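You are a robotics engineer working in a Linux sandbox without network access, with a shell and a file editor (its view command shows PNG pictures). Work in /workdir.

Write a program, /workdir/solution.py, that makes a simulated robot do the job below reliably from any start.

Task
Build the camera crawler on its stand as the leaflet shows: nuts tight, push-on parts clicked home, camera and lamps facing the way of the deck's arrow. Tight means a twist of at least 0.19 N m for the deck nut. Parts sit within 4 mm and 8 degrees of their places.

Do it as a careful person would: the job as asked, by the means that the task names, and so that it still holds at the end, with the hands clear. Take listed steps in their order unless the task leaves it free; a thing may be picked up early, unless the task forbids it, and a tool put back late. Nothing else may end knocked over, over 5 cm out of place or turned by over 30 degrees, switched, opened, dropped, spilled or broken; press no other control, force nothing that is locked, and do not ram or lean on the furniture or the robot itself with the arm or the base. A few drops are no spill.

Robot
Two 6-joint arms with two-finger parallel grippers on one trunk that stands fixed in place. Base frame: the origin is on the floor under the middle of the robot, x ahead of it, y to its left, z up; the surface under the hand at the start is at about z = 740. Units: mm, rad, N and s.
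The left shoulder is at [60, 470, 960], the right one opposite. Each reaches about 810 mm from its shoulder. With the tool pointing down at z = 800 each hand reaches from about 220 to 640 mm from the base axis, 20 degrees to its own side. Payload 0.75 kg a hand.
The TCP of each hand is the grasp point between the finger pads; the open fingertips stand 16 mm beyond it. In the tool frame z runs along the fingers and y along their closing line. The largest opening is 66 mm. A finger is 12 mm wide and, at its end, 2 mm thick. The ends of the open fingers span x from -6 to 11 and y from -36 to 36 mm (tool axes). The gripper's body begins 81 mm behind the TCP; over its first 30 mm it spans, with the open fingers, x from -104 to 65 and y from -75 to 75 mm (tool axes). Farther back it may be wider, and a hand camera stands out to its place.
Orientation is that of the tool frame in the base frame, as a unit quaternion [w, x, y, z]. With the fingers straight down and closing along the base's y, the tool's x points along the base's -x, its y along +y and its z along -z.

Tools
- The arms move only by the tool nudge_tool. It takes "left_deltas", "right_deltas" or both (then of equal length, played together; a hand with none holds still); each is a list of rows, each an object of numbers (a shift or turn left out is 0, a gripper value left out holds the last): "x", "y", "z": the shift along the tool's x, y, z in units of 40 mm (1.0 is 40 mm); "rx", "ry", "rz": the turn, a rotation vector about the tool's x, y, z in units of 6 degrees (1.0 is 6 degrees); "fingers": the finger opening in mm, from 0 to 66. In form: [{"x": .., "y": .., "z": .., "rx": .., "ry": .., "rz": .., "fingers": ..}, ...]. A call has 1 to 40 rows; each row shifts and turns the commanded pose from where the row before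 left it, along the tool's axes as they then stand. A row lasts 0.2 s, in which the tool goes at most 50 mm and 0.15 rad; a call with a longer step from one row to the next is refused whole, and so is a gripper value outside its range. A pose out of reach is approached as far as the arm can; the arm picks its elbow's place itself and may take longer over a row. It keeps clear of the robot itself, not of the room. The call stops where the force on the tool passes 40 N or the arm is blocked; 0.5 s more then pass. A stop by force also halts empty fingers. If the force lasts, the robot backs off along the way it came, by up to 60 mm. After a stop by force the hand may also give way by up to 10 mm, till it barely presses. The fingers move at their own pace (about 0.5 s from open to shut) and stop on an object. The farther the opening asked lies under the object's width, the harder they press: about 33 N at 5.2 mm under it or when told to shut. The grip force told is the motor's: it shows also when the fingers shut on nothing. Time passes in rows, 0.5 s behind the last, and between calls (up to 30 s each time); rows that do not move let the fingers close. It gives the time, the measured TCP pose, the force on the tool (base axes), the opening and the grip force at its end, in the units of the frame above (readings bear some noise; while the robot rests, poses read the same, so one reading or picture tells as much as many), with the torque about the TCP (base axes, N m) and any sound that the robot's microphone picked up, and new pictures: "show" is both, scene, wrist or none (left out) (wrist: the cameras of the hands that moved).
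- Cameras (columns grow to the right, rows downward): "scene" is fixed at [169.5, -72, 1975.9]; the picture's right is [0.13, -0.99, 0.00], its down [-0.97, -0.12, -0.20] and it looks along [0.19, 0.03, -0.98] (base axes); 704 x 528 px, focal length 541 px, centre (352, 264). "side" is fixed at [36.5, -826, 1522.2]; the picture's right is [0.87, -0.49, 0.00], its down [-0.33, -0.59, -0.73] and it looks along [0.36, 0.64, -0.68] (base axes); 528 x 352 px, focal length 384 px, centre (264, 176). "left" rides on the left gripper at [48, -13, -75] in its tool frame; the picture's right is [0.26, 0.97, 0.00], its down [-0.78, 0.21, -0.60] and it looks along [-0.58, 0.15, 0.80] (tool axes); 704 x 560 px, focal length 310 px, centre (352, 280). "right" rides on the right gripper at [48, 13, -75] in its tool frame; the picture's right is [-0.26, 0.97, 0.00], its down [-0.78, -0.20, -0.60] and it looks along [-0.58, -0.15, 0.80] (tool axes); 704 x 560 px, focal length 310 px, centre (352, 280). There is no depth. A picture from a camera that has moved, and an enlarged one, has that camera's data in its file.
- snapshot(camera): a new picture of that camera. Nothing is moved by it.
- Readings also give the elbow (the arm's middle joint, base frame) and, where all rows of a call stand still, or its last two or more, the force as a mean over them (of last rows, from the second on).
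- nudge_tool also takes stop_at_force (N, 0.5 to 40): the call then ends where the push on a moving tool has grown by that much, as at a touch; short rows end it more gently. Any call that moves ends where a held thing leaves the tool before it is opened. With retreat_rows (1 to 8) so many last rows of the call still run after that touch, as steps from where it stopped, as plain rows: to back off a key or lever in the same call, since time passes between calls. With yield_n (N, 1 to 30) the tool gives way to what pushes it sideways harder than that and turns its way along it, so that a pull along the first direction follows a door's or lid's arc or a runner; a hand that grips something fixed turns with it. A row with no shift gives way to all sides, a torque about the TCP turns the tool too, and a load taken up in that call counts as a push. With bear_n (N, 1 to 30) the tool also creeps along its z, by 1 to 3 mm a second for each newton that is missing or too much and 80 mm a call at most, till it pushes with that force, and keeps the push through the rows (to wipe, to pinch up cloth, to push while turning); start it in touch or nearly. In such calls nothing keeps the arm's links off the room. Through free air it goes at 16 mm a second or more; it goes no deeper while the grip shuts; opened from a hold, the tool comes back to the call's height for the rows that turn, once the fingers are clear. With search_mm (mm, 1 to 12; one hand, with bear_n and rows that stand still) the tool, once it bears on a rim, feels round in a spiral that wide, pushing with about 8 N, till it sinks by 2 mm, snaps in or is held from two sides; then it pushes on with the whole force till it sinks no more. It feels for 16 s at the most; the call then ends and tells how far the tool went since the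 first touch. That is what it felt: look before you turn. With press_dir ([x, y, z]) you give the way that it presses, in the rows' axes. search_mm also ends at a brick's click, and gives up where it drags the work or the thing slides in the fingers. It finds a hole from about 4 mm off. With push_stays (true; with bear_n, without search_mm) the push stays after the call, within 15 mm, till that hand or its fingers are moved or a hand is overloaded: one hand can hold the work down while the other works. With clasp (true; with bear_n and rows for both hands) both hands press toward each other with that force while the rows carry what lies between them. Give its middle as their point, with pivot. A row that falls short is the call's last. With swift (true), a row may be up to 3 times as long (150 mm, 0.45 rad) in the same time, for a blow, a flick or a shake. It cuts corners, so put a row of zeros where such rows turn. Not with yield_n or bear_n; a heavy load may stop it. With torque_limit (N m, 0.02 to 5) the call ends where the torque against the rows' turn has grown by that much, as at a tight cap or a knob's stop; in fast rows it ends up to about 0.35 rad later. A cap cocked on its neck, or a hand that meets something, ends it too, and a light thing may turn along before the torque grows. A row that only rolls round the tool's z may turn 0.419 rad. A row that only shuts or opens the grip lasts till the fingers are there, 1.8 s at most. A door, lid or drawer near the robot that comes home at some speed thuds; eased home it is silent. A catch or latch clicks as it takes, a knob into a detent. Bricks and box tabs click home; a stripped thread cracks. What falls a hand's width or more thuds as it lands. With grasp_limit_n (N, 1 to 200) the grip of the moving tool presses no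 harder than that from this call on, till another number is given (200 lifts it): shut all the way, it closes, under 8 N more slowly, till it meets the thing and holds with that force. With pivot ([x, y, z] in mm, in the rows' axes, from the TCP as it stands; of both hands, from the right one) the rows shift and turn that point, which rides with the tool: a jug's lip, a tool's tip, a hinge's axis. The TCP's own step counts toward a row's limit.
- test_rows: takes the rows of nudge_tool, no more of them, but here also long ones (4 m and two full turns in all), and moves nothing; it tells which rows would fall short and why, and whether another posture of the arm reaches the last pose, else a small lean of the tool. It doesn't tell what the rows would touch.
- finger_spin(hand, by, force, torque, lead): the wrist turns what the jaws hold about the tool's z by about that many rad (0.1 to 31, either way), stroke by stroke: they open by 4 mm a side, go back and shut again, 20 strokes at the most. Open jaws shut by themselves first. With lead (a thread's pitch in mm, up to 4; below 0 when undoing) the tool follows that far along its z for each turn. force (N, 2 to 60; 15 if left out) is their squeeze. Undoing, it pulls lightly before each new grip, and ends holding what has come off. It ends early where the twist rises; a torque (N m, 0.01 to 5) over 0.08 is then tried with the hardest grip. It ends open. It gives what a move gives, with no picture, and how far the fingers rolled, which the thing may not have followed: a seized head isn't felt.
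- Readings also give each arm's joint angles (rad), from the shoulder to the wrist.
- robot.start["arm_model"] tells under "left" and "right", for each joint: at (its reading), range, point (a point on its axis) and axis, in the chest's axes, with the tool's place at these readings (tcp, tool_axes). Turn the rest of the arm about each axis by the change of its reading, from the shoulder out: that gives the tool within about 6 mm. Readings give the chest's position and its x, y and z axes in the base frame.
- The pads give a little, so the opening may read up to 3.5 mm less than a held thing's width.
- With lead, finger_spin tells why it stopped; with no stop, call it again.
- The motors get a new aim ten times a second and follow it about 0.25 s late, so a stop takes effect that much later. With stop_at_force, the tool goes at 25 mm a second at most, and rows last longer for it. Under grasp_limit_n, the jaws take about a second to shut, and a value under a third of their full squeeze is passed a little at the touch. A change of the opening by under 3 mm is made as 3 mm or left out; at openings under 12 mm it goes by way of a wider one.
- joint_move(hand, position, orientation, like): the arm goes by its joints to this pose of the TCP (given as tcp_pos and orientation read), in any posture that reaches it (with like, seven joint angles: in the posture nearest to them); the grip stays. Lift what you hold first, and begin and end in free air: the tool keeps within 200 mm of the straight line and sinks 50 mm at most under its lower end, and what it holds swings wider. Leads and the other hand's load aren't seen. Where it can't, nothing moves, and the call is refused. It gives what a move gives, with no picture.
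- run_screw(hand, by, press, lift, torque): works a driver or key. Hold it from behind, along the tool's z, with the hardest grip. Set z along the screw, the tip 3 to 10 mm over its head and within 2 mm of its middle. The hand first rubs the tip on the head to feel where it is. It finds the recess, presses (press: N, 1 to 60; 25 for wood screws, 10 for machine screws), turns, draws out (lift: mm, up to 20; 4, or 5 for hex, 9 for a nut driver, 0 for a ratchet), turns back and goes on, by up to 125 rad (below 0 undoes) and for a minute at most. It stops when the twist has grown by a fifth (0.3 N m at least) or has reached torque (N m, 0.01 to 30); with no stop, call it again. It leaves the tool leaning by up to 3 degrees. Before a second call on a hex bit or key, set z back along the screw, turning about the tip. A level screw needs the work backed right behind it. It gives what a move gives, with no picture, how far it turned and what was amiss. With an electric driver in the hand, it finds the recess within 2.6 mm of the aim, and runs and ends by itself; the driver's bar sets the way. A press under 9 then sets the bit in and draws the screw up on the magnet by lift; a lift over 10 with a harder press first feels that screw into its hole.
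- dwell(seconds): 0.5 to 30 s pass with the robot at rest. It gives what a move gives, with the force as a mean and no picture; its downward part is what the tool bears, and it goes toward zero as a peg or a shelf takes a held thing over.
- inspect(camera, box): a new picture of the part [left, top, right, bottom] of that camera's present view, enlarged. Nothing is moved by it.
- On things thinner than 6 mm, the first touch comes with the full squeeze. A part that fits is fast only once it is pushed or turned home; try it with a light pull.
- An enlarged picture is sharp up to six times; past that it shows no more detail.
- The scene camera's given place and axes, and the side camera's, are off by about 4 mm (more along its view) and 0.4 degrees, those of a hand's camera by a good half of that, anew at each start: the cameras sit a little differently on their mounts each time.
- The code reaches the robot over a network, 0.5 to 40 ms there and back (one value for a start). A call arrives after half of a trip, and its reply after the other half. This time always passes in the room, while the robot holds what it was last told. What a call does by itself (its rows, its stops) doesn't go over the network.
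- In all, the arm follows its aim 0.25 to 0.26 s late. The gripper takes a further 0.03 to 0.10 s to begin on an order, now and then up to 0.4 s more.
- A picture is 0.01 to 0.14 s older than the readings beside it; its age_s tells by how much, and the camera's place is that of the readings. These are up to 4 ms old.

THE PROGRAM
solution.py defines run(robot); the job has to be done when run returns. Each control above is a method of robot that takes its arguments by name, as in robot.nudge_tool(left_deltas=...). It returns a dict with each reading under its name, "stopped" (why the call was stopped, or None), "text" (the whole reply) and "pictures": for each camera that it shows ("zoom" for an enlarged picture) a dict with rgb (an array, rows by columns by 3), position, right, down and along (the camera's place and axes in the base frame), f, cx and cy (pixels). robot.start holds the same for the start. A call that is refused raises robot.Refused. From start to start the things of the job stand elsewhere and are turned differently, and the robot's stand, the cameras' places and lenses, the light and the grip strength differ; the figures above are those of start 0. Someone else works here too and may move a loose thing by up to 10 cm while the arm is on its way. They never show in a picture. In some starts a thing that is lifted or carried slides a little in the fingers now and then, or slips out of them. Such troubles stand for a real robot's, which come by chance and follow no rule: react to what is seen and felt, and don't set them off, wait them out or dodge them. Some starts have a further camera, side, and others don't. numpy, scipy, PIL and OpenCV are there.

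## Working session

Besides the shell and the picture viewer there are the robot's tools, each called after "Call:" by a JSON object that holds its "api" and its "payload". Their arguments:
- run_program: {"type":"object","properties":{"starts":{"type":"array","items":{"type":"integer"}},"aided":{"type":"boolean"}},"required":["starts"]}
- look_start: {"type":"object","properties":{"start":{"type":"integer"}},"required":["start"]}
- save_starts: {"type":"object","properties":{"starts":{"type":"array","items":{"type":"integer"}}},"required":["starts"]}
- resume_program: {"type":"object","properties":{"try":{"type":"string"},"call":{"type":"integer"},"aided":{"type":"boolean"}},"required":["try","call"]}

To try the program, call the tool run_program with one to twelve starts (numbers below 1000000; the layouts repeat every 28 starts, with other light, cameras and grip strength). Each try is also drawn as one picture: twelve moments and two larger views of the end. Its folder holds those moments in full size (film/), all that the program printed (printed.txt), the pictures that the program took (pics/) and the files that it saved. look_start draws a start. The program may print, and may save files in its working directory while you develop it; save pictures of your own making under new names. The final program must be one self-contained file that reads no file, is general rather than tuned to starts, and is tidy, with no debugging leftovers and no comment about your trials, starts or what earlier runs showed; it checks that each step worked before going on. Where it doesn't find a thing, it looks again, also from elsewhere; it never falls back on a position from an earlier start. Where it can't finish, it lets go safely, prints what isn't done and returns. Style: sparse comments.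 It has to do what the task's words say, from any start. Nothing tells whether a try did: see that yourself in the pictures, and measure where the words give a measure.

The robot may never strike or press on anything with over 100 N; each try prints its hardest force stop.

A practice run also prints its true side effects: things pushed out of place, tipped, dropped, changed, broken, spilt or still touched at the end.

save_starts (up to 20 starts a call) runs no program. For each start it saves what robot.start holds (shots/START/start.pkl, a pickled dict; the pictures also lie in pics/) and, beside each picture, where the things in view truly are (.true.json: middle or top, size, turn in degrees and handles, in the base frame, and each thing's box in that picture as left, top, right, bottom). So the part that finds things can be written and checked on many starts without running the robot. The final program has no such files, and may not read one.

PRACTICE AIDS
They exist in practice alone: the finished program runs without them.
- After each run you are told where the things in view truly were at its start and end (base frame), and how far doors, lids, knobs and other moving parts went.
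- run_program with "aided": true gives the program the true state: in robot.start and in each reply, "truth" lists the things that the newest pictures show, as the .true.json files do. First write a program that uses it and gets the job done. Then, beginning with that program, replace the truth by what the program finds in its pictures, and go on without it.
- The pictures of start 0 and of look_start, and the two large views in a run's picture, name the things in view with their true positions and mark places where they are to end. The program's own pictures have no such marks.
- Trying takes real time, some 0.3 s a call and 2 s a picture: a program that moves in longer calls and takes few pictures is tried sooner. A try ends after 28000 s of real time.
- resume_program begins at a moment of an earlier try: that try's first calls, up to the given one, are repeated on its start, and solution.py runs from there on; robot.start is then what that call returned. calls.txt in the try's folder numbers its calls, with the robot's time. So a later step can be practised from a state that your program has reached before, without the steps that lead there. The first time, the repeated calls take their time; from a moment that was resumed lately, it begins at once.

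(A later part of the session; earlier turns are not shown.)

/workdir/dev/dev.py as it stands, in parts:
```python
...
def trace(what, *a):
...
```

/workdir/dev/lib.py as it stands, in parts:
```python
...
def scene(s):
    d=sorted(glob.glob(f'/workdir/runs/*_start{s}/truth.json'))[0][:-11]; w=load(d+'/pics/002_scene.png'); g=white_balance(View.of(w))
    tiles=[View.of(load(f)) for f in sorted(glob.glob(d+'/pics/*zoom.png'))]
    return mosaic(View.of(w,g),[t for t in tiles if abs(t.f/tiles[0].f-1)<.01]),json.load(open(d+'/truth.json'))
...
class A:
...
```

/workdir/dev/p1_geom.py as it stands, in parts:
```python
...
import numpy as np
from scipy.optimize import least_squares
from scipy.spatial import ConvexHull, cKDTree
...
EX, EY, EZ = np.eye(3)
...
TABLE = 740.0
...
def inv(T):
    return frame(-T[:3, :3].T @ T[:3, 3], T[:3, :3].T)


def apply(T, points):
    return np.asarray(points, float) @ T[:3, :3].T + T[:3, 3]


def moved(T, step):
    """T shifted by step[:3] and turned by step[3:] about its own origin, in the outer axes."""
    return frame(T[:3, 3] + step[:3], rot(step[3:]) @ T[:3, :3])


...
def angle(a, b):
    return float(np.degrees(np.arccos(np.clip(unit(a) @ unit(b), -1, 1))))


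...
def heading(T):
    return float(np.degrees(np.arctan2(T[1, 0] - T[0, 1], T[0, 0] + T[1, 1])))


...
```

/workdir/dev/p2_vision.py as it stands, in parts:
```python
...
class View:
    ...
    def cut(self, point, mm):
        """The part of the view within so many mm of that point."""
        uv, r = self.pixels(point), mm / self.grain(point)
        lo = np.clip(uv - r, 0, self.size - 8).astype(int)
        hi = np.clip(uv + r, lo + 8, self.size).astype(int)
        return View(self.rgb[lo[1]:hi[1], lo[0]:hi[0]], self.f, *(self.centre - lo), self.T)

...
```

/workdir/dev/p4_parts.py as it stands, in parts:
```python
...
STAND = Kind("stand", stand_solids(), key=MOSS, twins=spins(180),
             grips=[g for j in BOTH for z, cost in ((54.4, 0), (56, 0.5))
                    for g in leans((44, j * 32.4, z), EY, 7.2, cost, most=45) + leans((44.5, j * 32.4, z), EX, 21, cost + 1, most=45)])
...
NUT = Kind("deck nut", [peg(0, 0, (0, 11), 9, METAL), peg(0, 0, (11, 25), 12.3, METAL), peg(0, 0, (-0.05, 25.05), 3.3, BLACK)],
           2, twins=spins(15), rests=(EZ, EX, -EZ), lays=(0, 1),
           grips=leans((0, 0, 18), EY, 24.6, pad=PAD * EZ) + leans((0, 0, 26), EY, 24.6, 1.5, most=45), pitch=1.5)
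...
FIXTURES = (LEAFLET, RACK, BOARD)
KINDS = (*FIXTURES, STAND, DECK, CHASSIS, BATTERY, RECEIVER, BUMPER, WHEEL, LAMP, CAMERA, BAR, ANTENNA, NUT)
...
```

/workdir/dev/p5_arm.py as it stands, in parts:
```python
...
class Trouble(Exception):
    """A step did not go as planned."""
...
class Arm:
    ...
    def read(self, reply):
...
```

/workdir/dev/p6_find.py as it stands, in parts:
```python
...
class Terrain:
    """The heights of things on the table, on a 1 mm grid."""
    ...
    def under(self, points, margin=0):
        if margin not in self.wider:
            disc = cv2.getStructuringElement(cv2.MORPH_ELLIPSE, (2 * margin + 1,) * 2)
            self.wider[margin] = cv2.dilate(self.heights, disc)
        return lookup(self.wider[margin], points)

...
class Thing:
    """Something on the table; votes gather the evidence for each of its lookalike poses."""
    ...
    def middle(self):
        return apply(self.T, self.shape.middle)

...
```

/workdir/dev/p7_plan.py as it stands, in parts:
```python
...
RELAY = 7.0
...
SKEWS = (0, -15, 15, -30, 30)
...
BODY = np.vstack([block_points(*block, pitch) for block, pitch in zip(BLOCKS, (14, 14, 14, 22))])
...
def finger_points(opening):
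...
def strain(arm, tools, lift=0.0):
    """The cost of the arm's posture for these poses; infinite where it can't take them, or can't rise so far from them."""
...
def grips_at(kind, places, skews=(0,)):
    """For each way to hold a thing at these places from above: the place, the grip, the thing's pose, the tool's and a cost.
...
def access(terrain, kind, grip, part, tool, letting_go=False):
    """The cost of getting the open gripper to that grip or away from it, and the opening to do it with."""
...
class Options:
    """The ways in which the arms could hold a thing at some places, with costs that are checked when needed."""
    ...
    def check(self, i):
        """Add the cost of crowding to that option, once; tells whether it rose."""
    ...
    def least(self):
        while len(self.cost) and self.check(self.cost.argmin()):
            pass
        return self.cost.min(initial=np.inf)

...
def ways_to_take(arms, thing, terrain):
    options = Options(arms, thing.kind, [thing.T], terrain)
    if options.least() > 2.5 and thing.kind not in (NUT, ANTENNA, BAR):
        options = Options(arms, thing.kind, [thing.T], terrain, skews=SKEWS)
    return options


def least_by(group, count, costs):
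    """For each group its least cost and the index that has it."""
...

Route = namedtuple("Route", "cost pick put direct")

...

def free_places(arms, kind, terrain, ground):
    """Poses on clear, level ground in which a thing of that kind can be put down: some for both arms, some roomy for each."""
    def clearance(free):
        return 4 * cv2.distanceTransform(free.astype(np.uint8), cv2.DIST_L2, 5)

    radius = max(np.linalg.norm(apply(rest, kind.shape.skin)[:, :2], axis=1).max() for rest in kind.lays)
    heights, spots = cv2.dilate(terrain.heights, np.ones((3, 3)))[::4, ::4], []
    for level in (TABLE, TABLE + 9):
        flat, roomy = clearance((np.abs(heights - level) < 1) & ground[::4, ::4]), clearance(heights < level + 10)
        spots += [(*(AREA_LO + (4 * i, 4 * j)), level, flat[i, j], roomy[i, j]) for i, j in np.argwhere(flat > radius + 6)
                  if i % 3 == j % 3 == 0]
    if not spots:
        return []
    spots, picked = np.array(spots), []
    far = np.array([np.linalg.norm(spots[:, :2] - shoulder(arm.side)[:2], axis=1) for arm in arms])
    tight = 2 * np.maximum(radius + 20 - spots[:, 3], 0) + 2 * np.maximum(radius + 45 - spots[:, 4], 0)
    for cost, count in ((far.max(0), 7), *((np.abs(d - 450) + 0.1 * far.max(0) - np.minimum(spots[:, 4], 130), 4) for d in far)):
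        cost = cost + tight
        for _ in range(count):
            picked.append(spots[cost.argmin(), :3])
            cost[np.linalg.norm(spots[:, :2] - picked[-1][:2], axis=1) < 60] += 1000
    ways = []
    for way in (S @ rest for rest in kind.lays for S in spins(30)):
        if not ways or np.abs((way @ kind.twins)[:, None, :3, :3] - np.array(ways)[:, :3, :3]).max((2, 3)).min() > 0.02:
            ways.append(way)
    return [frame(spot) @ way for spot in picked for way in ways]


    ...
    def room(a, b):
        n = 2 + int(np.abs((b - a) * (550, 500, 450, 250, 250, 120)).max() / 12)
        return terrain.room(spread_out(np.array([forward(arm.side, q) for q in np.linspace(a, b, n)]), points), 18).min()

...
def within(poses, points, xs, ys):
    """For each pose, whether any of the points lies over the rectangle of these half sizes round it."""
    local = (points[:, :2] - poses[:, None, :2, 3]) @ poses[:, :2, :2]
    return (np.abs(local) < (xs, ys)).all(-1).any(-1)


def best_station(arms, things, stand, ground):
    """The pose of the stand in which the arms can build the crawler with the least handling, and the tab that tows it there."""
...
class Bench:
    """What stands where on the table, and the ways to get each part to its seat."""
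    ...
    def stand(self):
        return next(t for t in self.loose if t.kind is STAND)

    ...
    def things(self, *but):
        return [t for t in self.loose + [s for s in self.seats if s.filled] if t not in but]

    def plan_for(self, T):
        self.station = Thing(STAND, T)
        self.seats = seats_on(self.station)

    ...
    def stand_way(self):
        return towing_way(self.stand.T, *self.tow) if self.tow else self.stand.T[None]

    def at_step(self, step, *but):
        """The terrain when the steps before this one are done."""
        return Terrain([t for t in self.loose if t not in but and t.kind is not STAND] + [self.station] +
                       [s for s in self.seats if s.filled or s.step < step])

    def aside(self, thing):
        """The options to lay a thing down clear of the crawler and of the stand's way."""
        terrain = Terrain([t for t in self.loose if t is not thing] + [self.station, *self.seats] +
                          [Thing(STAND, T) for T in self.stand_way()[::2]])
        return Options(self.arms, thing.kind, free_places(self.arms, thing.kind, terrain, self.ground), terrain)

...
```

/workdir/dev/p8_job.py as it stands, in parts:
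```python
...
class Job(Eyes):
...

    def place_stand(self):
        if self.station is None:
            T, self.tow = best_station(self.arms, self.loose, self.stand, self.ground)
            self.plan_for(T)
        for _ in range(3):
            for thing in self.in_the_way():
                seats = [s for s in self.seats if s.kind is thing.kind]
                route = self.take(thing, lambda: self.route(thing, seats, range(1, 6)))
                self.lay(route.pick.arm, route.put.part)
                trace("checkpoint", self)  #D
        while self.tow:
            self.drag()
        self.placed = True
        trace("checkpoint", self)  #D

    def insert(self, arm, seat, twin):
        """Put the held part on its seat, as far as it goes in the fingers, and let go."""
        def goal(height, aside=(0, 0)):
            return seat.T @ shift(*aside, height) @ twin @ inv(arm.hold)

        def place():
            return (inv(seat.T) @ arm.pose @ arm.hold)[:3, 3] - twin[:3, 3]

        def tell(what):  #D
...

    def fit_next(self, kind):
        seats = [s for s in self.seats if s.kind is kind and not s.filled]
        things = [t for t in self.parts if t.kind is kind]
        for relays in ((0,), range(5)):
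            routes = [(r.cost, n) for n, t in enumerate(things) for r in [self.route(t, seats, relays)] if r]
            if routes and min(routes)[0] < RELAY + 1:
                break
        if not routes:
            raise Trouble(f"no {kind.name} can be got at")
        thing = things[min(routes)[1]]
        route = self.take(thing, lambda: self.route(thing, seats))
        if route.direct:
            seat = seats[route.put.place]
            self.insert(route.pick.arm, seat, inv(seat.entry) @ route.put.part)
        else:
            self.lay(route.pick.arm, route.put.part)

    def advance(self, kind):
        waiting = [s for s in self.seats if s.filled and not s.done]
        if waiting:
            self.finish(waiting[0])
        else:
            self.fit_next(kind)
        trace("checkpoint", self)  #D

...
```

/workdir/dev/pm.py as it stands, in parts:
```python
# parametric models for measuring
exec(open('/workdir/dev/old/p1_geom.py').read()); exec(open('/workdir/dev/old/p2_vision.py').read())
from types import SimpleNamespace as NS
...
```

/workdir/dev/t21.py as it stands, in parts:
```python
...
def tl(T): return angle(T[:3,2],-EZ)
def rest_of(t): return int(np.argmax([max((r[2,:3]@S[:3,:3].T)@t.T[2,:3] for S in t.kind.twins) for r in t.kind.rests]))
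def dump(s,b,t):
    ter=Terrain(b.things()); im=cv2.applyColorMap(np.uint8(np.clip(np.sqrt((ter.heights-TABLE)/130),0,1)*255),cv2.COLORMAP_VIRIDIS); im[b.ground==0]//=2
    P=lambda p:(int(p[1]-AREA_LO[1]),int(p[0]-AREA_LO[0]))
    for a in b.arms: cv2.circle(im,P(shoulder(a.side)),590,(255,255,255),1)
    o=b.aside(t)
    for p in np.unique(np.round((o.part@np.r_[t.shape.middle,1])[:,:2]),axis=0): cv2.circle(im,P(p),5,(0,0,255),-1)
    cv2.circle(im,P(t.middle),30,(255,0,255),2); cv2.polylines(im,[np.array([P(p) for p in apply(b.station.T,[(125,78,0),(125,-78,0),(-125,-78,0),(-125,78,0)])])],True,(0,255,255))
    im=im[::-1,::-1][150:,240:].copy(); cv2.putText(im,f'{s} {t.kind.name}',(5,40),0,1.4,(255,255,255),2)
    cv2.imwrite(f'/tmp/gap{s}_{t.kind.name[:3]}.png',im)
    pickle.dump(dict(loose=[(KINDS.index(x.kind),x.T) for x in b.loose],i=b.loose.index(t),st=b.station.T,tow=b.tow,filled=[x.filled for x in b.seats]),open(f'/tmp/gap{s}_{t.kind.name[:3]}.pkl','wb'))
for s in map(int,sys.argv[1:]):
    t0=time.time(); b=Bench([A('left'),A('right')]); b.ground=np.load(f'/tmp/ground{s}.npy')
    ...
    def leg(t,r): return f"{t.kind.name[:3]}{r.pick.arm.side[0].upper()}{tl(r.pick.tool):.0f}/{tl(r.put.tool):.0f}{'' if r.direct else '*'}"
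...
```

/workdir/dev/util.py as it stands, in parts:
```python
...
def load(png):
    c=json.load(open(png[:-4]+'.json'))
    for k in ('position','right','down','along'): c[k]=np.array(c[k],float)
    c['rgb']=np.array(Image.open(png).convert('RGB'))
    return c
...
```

View /workdir/pics/m.png

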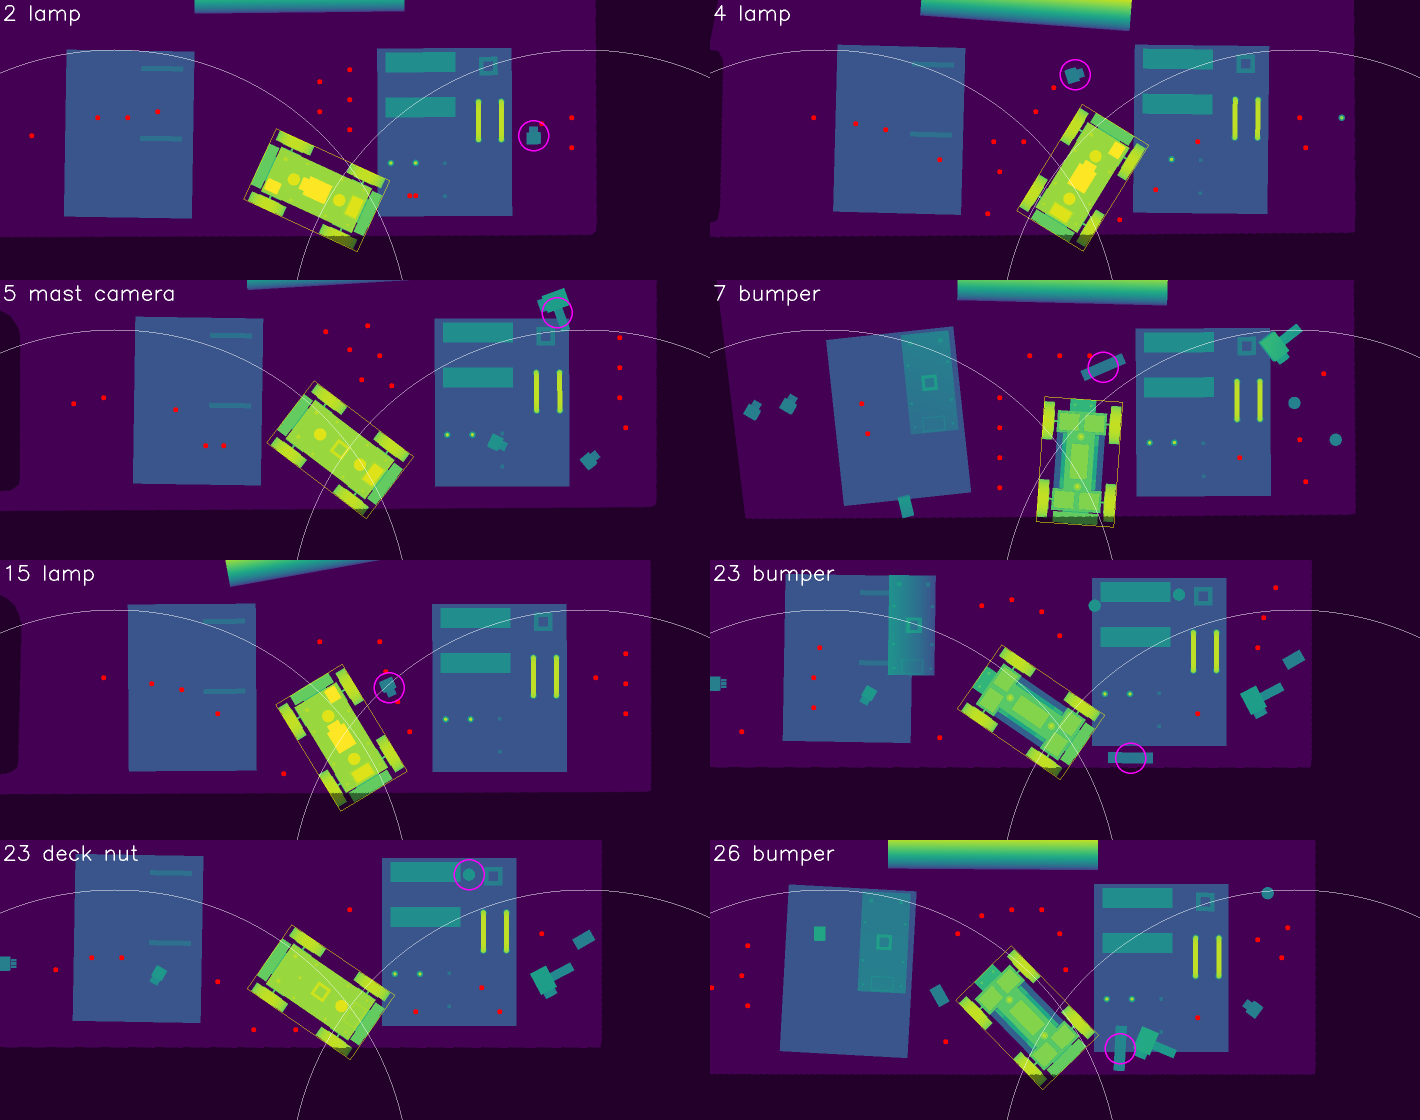

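```bash
cd /workdir/dev; python3 - <<'E'
s=open('p7_plan.py').read()
a=s.index("Route = namedtuple"); b=s.index("def free_places")
s=s[:a]+'''Route = namedtuple("Route", "cost pick put relays")


def best_route(start, goal, last=None, earlier=None, relays=(0,)):
    """The cheapest chain of grips from start to goal, by way of so many places: the last, and earlier ones. Gives its first leg."""
    holds = len(start.arms) * len(start.kind.grips)
    between = [None, last] + [earlier or last] * max(relays)
    relays = [n for n in relays if all(len(options.cost) for options in between[1:n + 1])]
    while len(start.cost) and relays:
        levels, rests = [least_by(goal.hold, holds, goal.cost)], [None]
        for way in between[1:max(relays) + 1]:
            rests.append(least_by(way.place, way.place.max() + 1, way.cost + levels[-1][0][way.hold]))
            levels.append(least_by(way.hold, holds, RELAY + way.cost + rests[-1][0][way.place]))
        totals = np.array([start.cost + levels[n][0][start.hold] for n in relays])
        n, i = np.unravel_index(totals.argmin(), totals.shape)
        if not np.isfinite(totals[n, i]):
            break
        links, hold = [(start, i)], start.hold[i]
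        for level in range(relays[n], 0, -1):
            down = levels[level][1][hold]
            up = rests[level][1][between[level].place[down]]
            links += [(between[level], down), (between[level], up)]
            hold = between[level].hold[up]
        links.append((goal, levels[0][1][hold]))
        if not any([options.check(k) for options, k in links]):
            return Route(totals[n, i], start[i], links[1][0][links[1][1]], relays[n])
    return None


def cost_of(route):
    return route.cost if route else 100.0


'''+s[b:]
a=s.index("    def at_step(")
s=s[:a]+'''    def at_step(self, step):
        """What will stand on the table when that step begins."""
        gone = {STAND} | {s.kind for s in self.seats if s.step < step}
        return [t for t in self.loose if t.kind not in gone] + [self.station] + [s for s in self.seats if s.filled or s.step < step]

    def places(self, kind, things):
        terrain = Terrain(things)
        return Options(self.arms, kind, free_places(self.arms, kind, terrain, self.ground), terrain)

    def goal(self, seat):
        return Options(self.arms, seat.kind, [seat.entry], Terrain(self.at_step(seat.step)), True)

    def routes(self, parts, seats, things):
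        """For each of the parts the best way to each of the seats, with these things standing round."""
        goals, between, table = [self.goal(seat) for seat in seats], None, []
        for part in parts:
            start = ways_to_take(self.arms, part, Terrain([t for t in things if t is not part]))
            table.append([best_route(start, goal) for goal in goals])
            for n, goal in enumerate(goals):
                if cost_of(table[-1][n]) > RELAY + 1:
                    between = between or self.places(part.kind, [t for t in things if [t] != parts])
                    table[-1][n] = best_route(start, goal, between, relays=range(5))
        return table

    def pairs(self, kind, things):
        """Which loose part of that kind goes on which empty seat, and its route; the easiest first."""
        parts, seats = [t for t in self.parts if t.kind is kind], [s for s in self.seats if s.kind is kind and not s.filled]
        table = self.routes(parts, seats, things)
        chosen = zip(*linear_sum_assignment(np.reshape([cost_of(r) for row in table for r in row], (len(parts), len(seats)))))
        return sorted(((parts[i], seats[j], table[i][j]) for i, j in chosen), key=lambda pair: cost_of(pair[2]))

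    def way_aside(self, part, seat):
        """The route by which the part can be laid ready for its seat, clear of the crawler and of the stand's way."""
        now = self.things(part)
        later = now + [Thing(STAND, T) for T in self.stand_way()[::2]] + [self.station] + [s for s in self.seats if s.step <= seat.step]
        return best_route(ways_to_take(self.arms, part, Terrain(now)), self.goal(seat),
                          self.places(part.kind, later), self.places(part.kind, now), range(1, 6))

    def in_the_way(self, part, step):
        """Whether the stand, or the crawler up to that step, would meet the part."""
        way, points = self.stand_way(), apply(part.T, part.shape.skin)
        return bool(len(way) > 2 and within(way, points, 99, 62).any() or within(way[-1:], points, 100, 60).any()
                    or step > 2 and (Terrain([s for s in self.seats if s.step <= step]).under(points, 12) > TABLE + 1).any())

    def misplaced(self):
        """The parts, with their seats, that are in the way or are better moved before the crawler takes up the room."""
        found = []
        for kind, step in {s.kind: s.step for s in self.seats if not s.filled}.items():
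            for part, seat, route in self.pairs(kind, self.at_step(step) + [s for s in self.seats if s.step == step > 2]):
                if self.in_the_way(part, step):
                    found.insert(0, (part, seat))
                elif cost_of(route) > 2 * RELAY and cost_of(self.way_aside(part, seat)) < cost_of(route) - 3:
                    found.append((part, seat))
        return found
'''
open('p7_plan.py','w').write(s)
s=open('p1_geom.py').read().replace("import least_squares","import least_squares, linear_sum_assignment"); open('p1_geom.py','w').write(s)
s=open('p8_job.py').read()
a=s.index("    def place_stand("); b=s.index("    def insert(")
s=s[:a]+'''    def lay_out(self):
        """Lay the misplaced parts ready; one that can't be got at may come free when others are moved."""
        waiting = self.misplaced()
        for _ in range(4 * len(waiting)):
            ready = next((pair for pair in waiting if self.way_aside(*pair)), None)
            if ready is None:
                break
            route = self.take(ready[0], lambda: self.way_aside(*ready))
            self.lay(route.pick.arm, route.put.part)
            waiting.remove(ready)
            if route.relays > 1:
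                waiting.insert(0, ready)
            trace("checkpoint", self)  #D

    def place_stand(self):
        if self.station is None:
            T, self.tow = best_station(self.arms, self.loose, self.stand, self.ground)
            self.plan_for(T)
        if self.tow:
            self.lay_out()
        while self.tow:
            self.drag()
        self.lay_out()
        self.placed = True
        trace("checkpoint", self)  #D

'''+s[b:]
a=s.index("    def fit_next("); b=s.index("    def advance(")
s=s[:a]+'''    def fit_next(self, kind):
        pairs = self.pairs(kind, self.things())
        if not pairs or pairs[0][2] is None:
            raise Trouble(f"no {kind.name} can be got at")
        part, seat, _ = pairs[0]
        route = self.take(part, lambda: self.routes([part], [seat], self.things())[0][0])
        if route.relays:
            self.lay(route.pick.arm, route.put.part)
        else:
            self.insert(route.pick.arm, seat, inv(seat.entry) @ route.put.part)

'''+s[b:]
open('p8_job.py','w').write(s)
s=open('t21.py').read()
a=s.index("for s in map(int"); s=s[:a].replace("o=b.aside(t)","o=b.places(t.kind,b.things(t))")+'''class Sim(Job):
    def __init__(b,s):
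        Bench.__init__(b,[A('left'),A('right')]); b.ground=np.load(f'/tmp/ground{s}.npy'); b.loose=found(s); b.out=[]; b.s=s; b.n=0
    def take(b,t,plan):
        r=b.r=plan(); b.t=t; b.n+=1
        if b.n>70: raise SystemExit(' '.join(b.out))
        b.out.append(f"{t.kind.name[:3]}{r.pick.arm.side[0].upper()}{tl(r.pick.tool):.0f}/{tl(r.put.tool):.0f}{'*' if r.relays else ''}"); return r
    def lay(b,arm,T): b.t.T=T@inv(b.r.pick.part)@b.t.T
    def insert(b,arm,seat,twin): seat.filled=seat.done=True; b.loose.remove(b.t)
    def drag(b):
        for p in b.parts:
            if b.in_the_way(p,0): b.out.append('NOCLEAR '+p.kind.name); dump(b.s,b,p)
        b.stand.T=b.station.T; b.tow=None; b.out.append('>')
for s in map(int,sys.argv[1:]):
    t0=time.time(); b=Sim(s); T=b.stand.T; b.place_stand(); st=b.station.T; t1=time.time()
    b.out=[f'{s}: {T[:2,3].round()} {heading(T):.0f} -> {st[:2,3].round()} {heading(st):.0f} ({t1-t0:.0f}s)']+b.out+['|']
    for x in b.seats:
        while not x.done:
            try: b.fit_next(x.kind)
            except Trouble:
                t=[t for t in b.parts if t.kind is x.kind]; x.filled=x.done=True
                if t:
                    t=t[0]; dump(s,b,t); b.out.append(f'NOROUTE({t.kind.name} {t.middle.round()} r{rest_of(t)} take {ways_to_take(b.arms,t,Terrain(b.things(t))).least():.0f})'); b.loose.remove(t)
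                else: b.out.append('MISSING '+x.kind.name)
    print(' '.join(b.out),f'| {b.n} legs {t1-t0:.0f}+{time.time()-t1:.0f}s',flush=True)
'''
open('t21.py','w').write(s)
E
cat > allplan.sh <<'E'
#!/bin/bash
cd /workdir/dev; rm -f /tmp/gap*; export OMP_NUM_THREADS=1
python3 t21.py $(seq 0 2 27) > /tmp/planA.txt 2>&1 & python3 t21.py $(seq 1 2 27) > /tmp/planB.txt 2>&1; wait
E
chmod +x allplan.sh; export OMP_NUM_THREADS=1; (python3 t21.py 2 4 5 7 > /tmp/planA.txt 2>&1 &) ; python3 t21.py 15 19 23 26 > /tmp/planB.txt 2>&1; sleep 10; cat /tmp/planA.txt /tmp/planB.txt
```

```text
2: [569. 165.] 95 -> [370.  66.] 65 (41s) lamL45/45* recR0/0* wheR5/11* wheL4/4* bumR0/0* bumL0/0* masR15/15* masL0/0* lamR15/15* lamL45/45* > | chaL4/0 wheR0/0 wheL11/15 wheR15/15 wheR30/30 batL0/0 bumL0/0 bumR0/0 decL1/0 decR0/0 decR30/30 recR0/0 masL45/45 lamL0/0 lamL0/0 antR0/0 antR0/0 rolR15/15 rolR30/30 | 29 legs 41+12s
4: [517.  29.] 90 -> [394. -45.] -32 (33s) antR0/0* decR0/0* wheR14/4* masR0/0* masL0/0* > lamL45/45* lamR15/15* | chaL15/15 wheR0/0 wheR15/15 wheR26/0 wheR15/15 batL15/15 bumR2/0 bumR45/45* bumR0/0 decL15/15 decR0/0 decR1/0 recL0/0 masL45/45 lamR0/0 lamR29/60* lamR15/15 antR0/0 antR0/0 rolR0/0 rolR0/0* rolR45/45 | 29 legs 33+16s
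5: [527.  12.] 90 -> [410.  19.] 53 (41s) decL0/0* decR0/0* bumR15/15* bumL0/0* masR30/30* masL0/0* lamR0/0* lamL45/45* > | chaL7/0 wheR0/0 wheR4/30 wheR30/30 wheR50/45 batL0/0 bumL0/0 bumR0/0 decL1/0 decR0/0 decL0/0 recL15/15 masL45/45 lamL0/0 lamR45/45* lamR30/30* lamL15/15 antR0/0 antR0/0 rolR15/15 rolR15/15 | 29 legs 41+16s
7: [530.  57.] 168 -> [386. -39.] -4 (40s) lamR0/0* lamL0/0* lamR30/60* decR0/0* wheR8/8* masR10/0* masL0/0* NOCLEAR bumper > | chaL16/15 wheR0/0 wheR15/15 wheR15/15 wheR62/30 batL15/15 bumR2/0 NOROUTE(bumper [575. -87. 750.] r0 take inf) decL16/15 decR0/0 decR15/15 recL20/15 masL45/45 lamR0/0 lamL45/45 antR0/0 antR0/0 rolR0/0 rolR15/15 | 25 legs 40+14s
15: [577.  41.] 156 -> [394.  17.] 31 (42s) recR0/0* decL0/0* decL0/0* bumR4/0* bumL0/0* lamR15/15* lamL45/45* lamR15/15* lamL45/45* > | chaL4/0 wheR0/0 wheR11/15 wheR39/30 wheR37/37* wheL49/45 batL2/0 bumL0/0 bumR13/0 decL1/0 decL0/0 decL0/0 recR0/0 masR14/75* masR45/45* masR45/45 lamL0/0 lamL15/15 antR0/0 antR0/0 rolR15/15 rolR15/15 | 31 legs 42+16s
19: [500.  32.] 72 -> [393.  34.] 49 (39s) lamR16/0* lamL45/45* decL0/0* masR3/0* masR45/45* masL45/45* lamR0/0* lamL45/45* > | chaL0/0 wheR0/0 wheR0/0 wheR30/30 wheR51/30 batL0/0 bumR0/0 bumL45/45* bumL0/0 decL8/0 decL0/0 decR0/0 recL1/0 masL45/45 lamL0/0 lamL0/0 antR0/0 antR15/15 rolR15/15 rolR15/15 | 28 legs 39+16s
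23: [616. 164.] 172 -> [446.  58.] 56 (45s) lamL45/45* lamL15/15* lamL45/45* recR15/15* wheL54/50* bumR1/0* bumL0/0* masR45/45* masL45/45* > | chaL0/0 wheR15/15 wheL26/0 wheR15/15 wheR7/8* wheR49/45 batL5/0 bumL0/0 bumR0/0 decL1/15 NOROUTE(deck nut [658. -70. 761.] r0 take inf) NOROUTE(deck nut [ 680. -239.  762.] r0 take inf) recR0/0 masL45/45 lamL0/0 lamL45/45 antR0/0 antR0/0 rolR30/30 rolR30/30 | 27 legs 45+16s
26: [551.  81.] 54 -> [394.  66.] 44 (43s) lamL30/60* decL0/0* bumR1/0* bumL0/0* masR1/0* masR45/45* masL45/45* lamR0/0* lamL45/45* NOCLEAR bumper > | chaL0/0 wheR0/0 wheR15/15 wheR39/30 wheR45/45 batL0/0 bumL0/0 bumR0/0 decL1/0 decL0/0 decR15/15 recL15/15* recL0/0 masL45/45 lamL0/0 lamL0/0 antR0/0 antR0/0 rolR30/30 rolR30/30 | 29 legs 43+14s
```

```bash
cd /workdir/dev; cat > t29.py <<'E'
from lib import *
def tl(T): return angle(T[:3,2],-EZ)
for name in sys.argv[1:]:
    d=pickle.load(open(f'/tmp/gap{name}.pkl','rb')); b=Bench([A('left'),A('right')]); b.loose=[Thing(KINDS[k],T) for k,T in d['loose']]
    b.plan_for(d['st']); b.tow=d['tow']
    for s,f in zip(b.seats,d['filled']): s.filled=f
    t=b.loose[d['i']]; print(name,t.middle.round(),t.T[:3,:3].round(2).tolist())
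    for lab,ter in (('all',Terrain(b.things(t))),('fixtures',Terrain([x for x in b.loose if x.kind in FIXTURES]))):
        p,g,part,tool,c=grips_at(t.kind,[t.T],SKEWS if t.kind is not NUT else (0,))
        for a in b.arms:
            st=strain(a,tool,30); k=np.flatnonzero(np.isfinite(st)); r=[]
            for i in k:
                o=round(t.kind.widths[g[i]]+7); r.append((round(float(ter.room(apply(tool[i],finger_points(o)),1)),1),round(float(ter.room(apply(tool[i],BODY),9))),round(tl(tool[i])),int(g[i]),access(ter,t.kind,g[i],part[i],tool[i])[0]))
            print(' ',lab,a.side,len(tool),len(k),sorted(r,key=lambda x:-min(x[0],x[1]))[:5])
E
python3 t29.py 7_bum 23_dec 26_bum
```

```text
7_bum [575. -87. 750.] [[0.92, -0.4, -0.0], [0.4, 0.92, 0.0], [0.0, -0.0, 1.0]]
  all left 340 0 []
  all right 340 24 [(12.5, 4, 30, 10, inf), (12.5, 4, 30, 3, inf), (12.4, 2, 30, 11, inf), (12.4, 2, 30, 2, inf), (12.4, -3, 45, 13, inf)]
  fixtures left 340 0 []
  fixtures right 340 24 [(12.5, 23, 30, 10, np.float64(0.1)), (12.5, 23, 30, 3, np.float64(0.1)), (12.4, 21, 30, 11, np.float64(0.1)), (12.4, 21, 30, 2, np.float64(0.1)), (2.0, 13, 30, 54, inf)]
23_dec [ 680. -239.  762.] [[1.0, 0.0, 0.0], [-0.0, 1.0, -0.0], [-0.0, 0.0, 1.0]]
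  all left 720 0 []
  all right 720 104 [(-5.1, -5, 30, 59, inf), (-5.1, -5, 30, 50, inf), (-9.0, -10, 30, 58, inf), (-9.0, -10, 30, 51, inf), (-11.2, -15, 30, 28, inf)]
  fixtures left 720 0 []
  fixtures right 720 104 [(16.9, 32, 45, 48, np.float64(0.0)), (16.9, 32, 45, 61, np.float64(0.0)), (16.3, 29, 45, 49, np.float64(0.0)), (16.3, 29, 45, 60, np.float64(0.0)), (10.9, 24, 45, 19, np.float64(0.1))]
26_bum [526. 228. 750.] [[0.5, -0.87, 0.0], [0.87, 0.5, -0.0], [-0.0, -0.0, 1.0]]
  all left 340 182 [(14.0, 69, 0, 6, np.float64(0.0)), (14.0, 69, 0, 6, np.float64(0.0)), (14.0, 69, 0, 6, np.float64(0.0)), (14.0, 67, 0, 6, np.float64(0.0)), (14.0, 56, 0, 6, np.float64(0.0))]
  all right 340 0 []
  fixtures left 340 182 [(14.0, 93, 0, 6, np.float64(0.0)), (14.0, 84, 0, 6, np.float64(0.0)), (14.0, 93, 0, 6, np.float64(0.0)), (14.0, 84, 0, 6, np.float64(0.0)), (14.0, 93, 0, 6, np.float64(0.0))]
  fixtures right 340 0 []
```

```bash
cd /workdir/dev; python3 - <<'E'
from lib import *
f=[f'/tmp/gap{x}.png' for x in '7_bum 23_dec'.split()]
im=[cv2.resize(cv2.imread(x),None,fx=.5,fy=.5,interpolation=cv2.INTER_AREA) for x in f]
v,_=scene(23); c=v.cut(np.array([620,-190,750.]),190).rgb; c=cv2.resize(c,(700,int(700*c.shape[0]/c.shape[1])))[:500,:,::-1]
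v,_=scene(7); d=v.cut(np.array([550,-150,750.]),190).rgb; d=cv2.resize(d,(700,int(700*d.shape[0]/d.shape[1])))[:500,:,::-1]
top=np.hstack(im); bot=np.hstack([d,c]); w=min(top.shape[1],bot.shape[1])
cv2.imwrite('/workdir/pics/m.png',np.vstack([top[:,:w],bot[:,:w]]))
print([(t.kind.name[:6],t.middle.round().tolist()) for t in found(23)])
E
```

```text
[('leafle', [853.0, 137.0, 872.0]), ('parts ', [545.0, -199.0, 756.0]), ('board', [553.0, 423.0, 749.0]), ('stand', [616.0, 164.0, 768.0]), ('deck', [619.0, 293.0, 767.0]), ('chassi', [555.0, 495.0, 780.0]), ('batter', [465.0, 290.0, 762.0]), ('receiv', [426.0, 14.0, 752.0]), ('bumper', [382.0, -277.0, 758.0]), ('bumper', [354.0, -142.0, 750.0]), ('wheel ', [579.0, -193.0, 787.0]), ('wheel ', [565.0, -47.0, 774.0]), ('wheel ', [580.0, -397.0, 770.0]), ('wheel ', [687.0, -330.0, 778.0]), ('lamp', [569.0, 59.0, 752.0]), ('lamp', [349.0, -54.0, 752.0]), ('mast c', [474.0, -411.0, 760.0]), ('roll b', [567.0, -313.0, 798.0]), ('roll b', [566.0, -267.0, 798.0]), ('antenn', [482.0, -90.0, 795.0]), ('antenn', [482.0, -140.0, 795.0]), ('deck n', [658.0, -70.0, 761.0]), ('deck n', [680.0, -239.0, 762.0])]
```

View /workdir/pics/m.png

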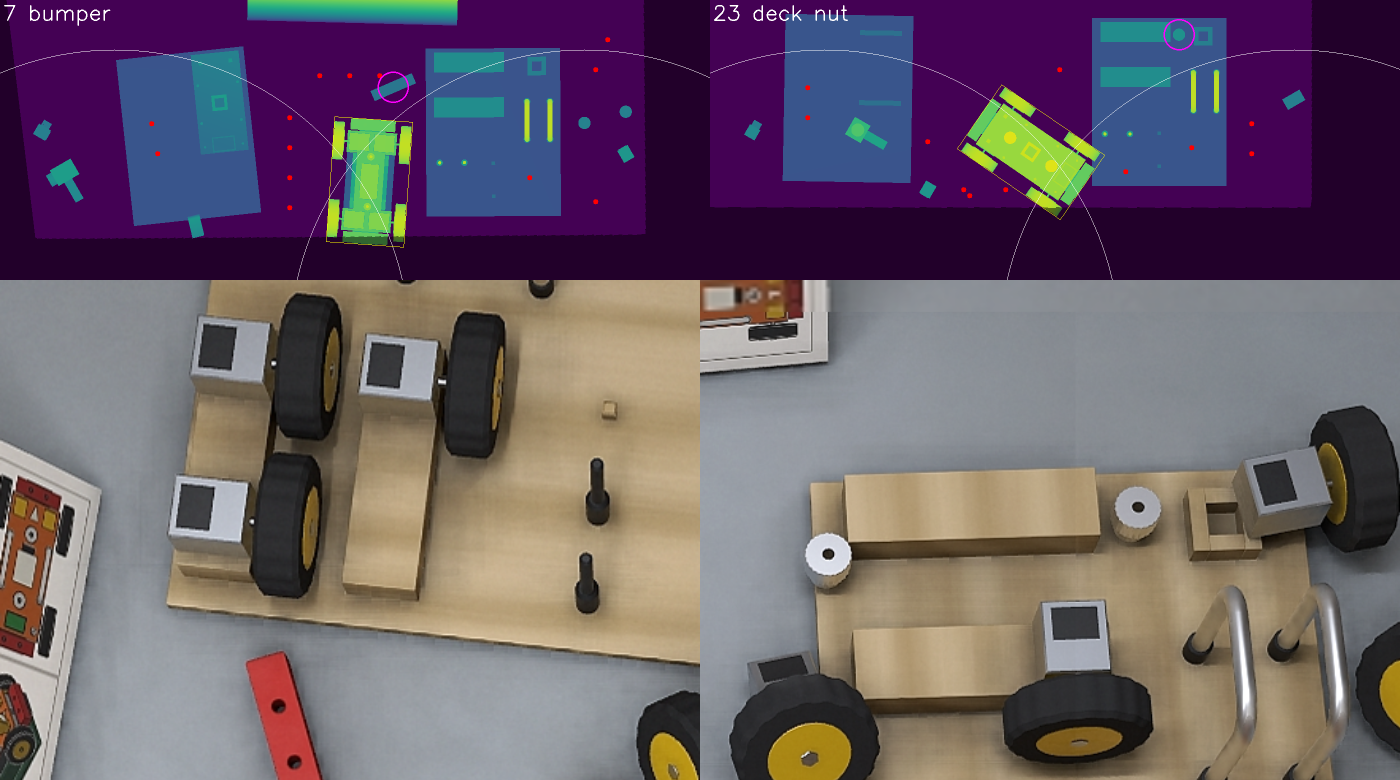

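```bash
cd /workdir; ls -t pics | head -40 | tr '\n' ' '; ls runs | head -12 | tr '\n' ' '; ls runs/001*/pics runs/002*/pics 2>/dev/null | grep png | head -30 | tr '\n' ' '
```

```text
m.png m2.png leaf.png lay6.png lay5.png lay4.png lay3.png lay2.png lay1.png lay0.png 003_start0 004_start0 004_start1 005_start10 005_start11 005_start12 005_start13 005_start2 005_start3 005_start4 005_start5 005_start6 
```

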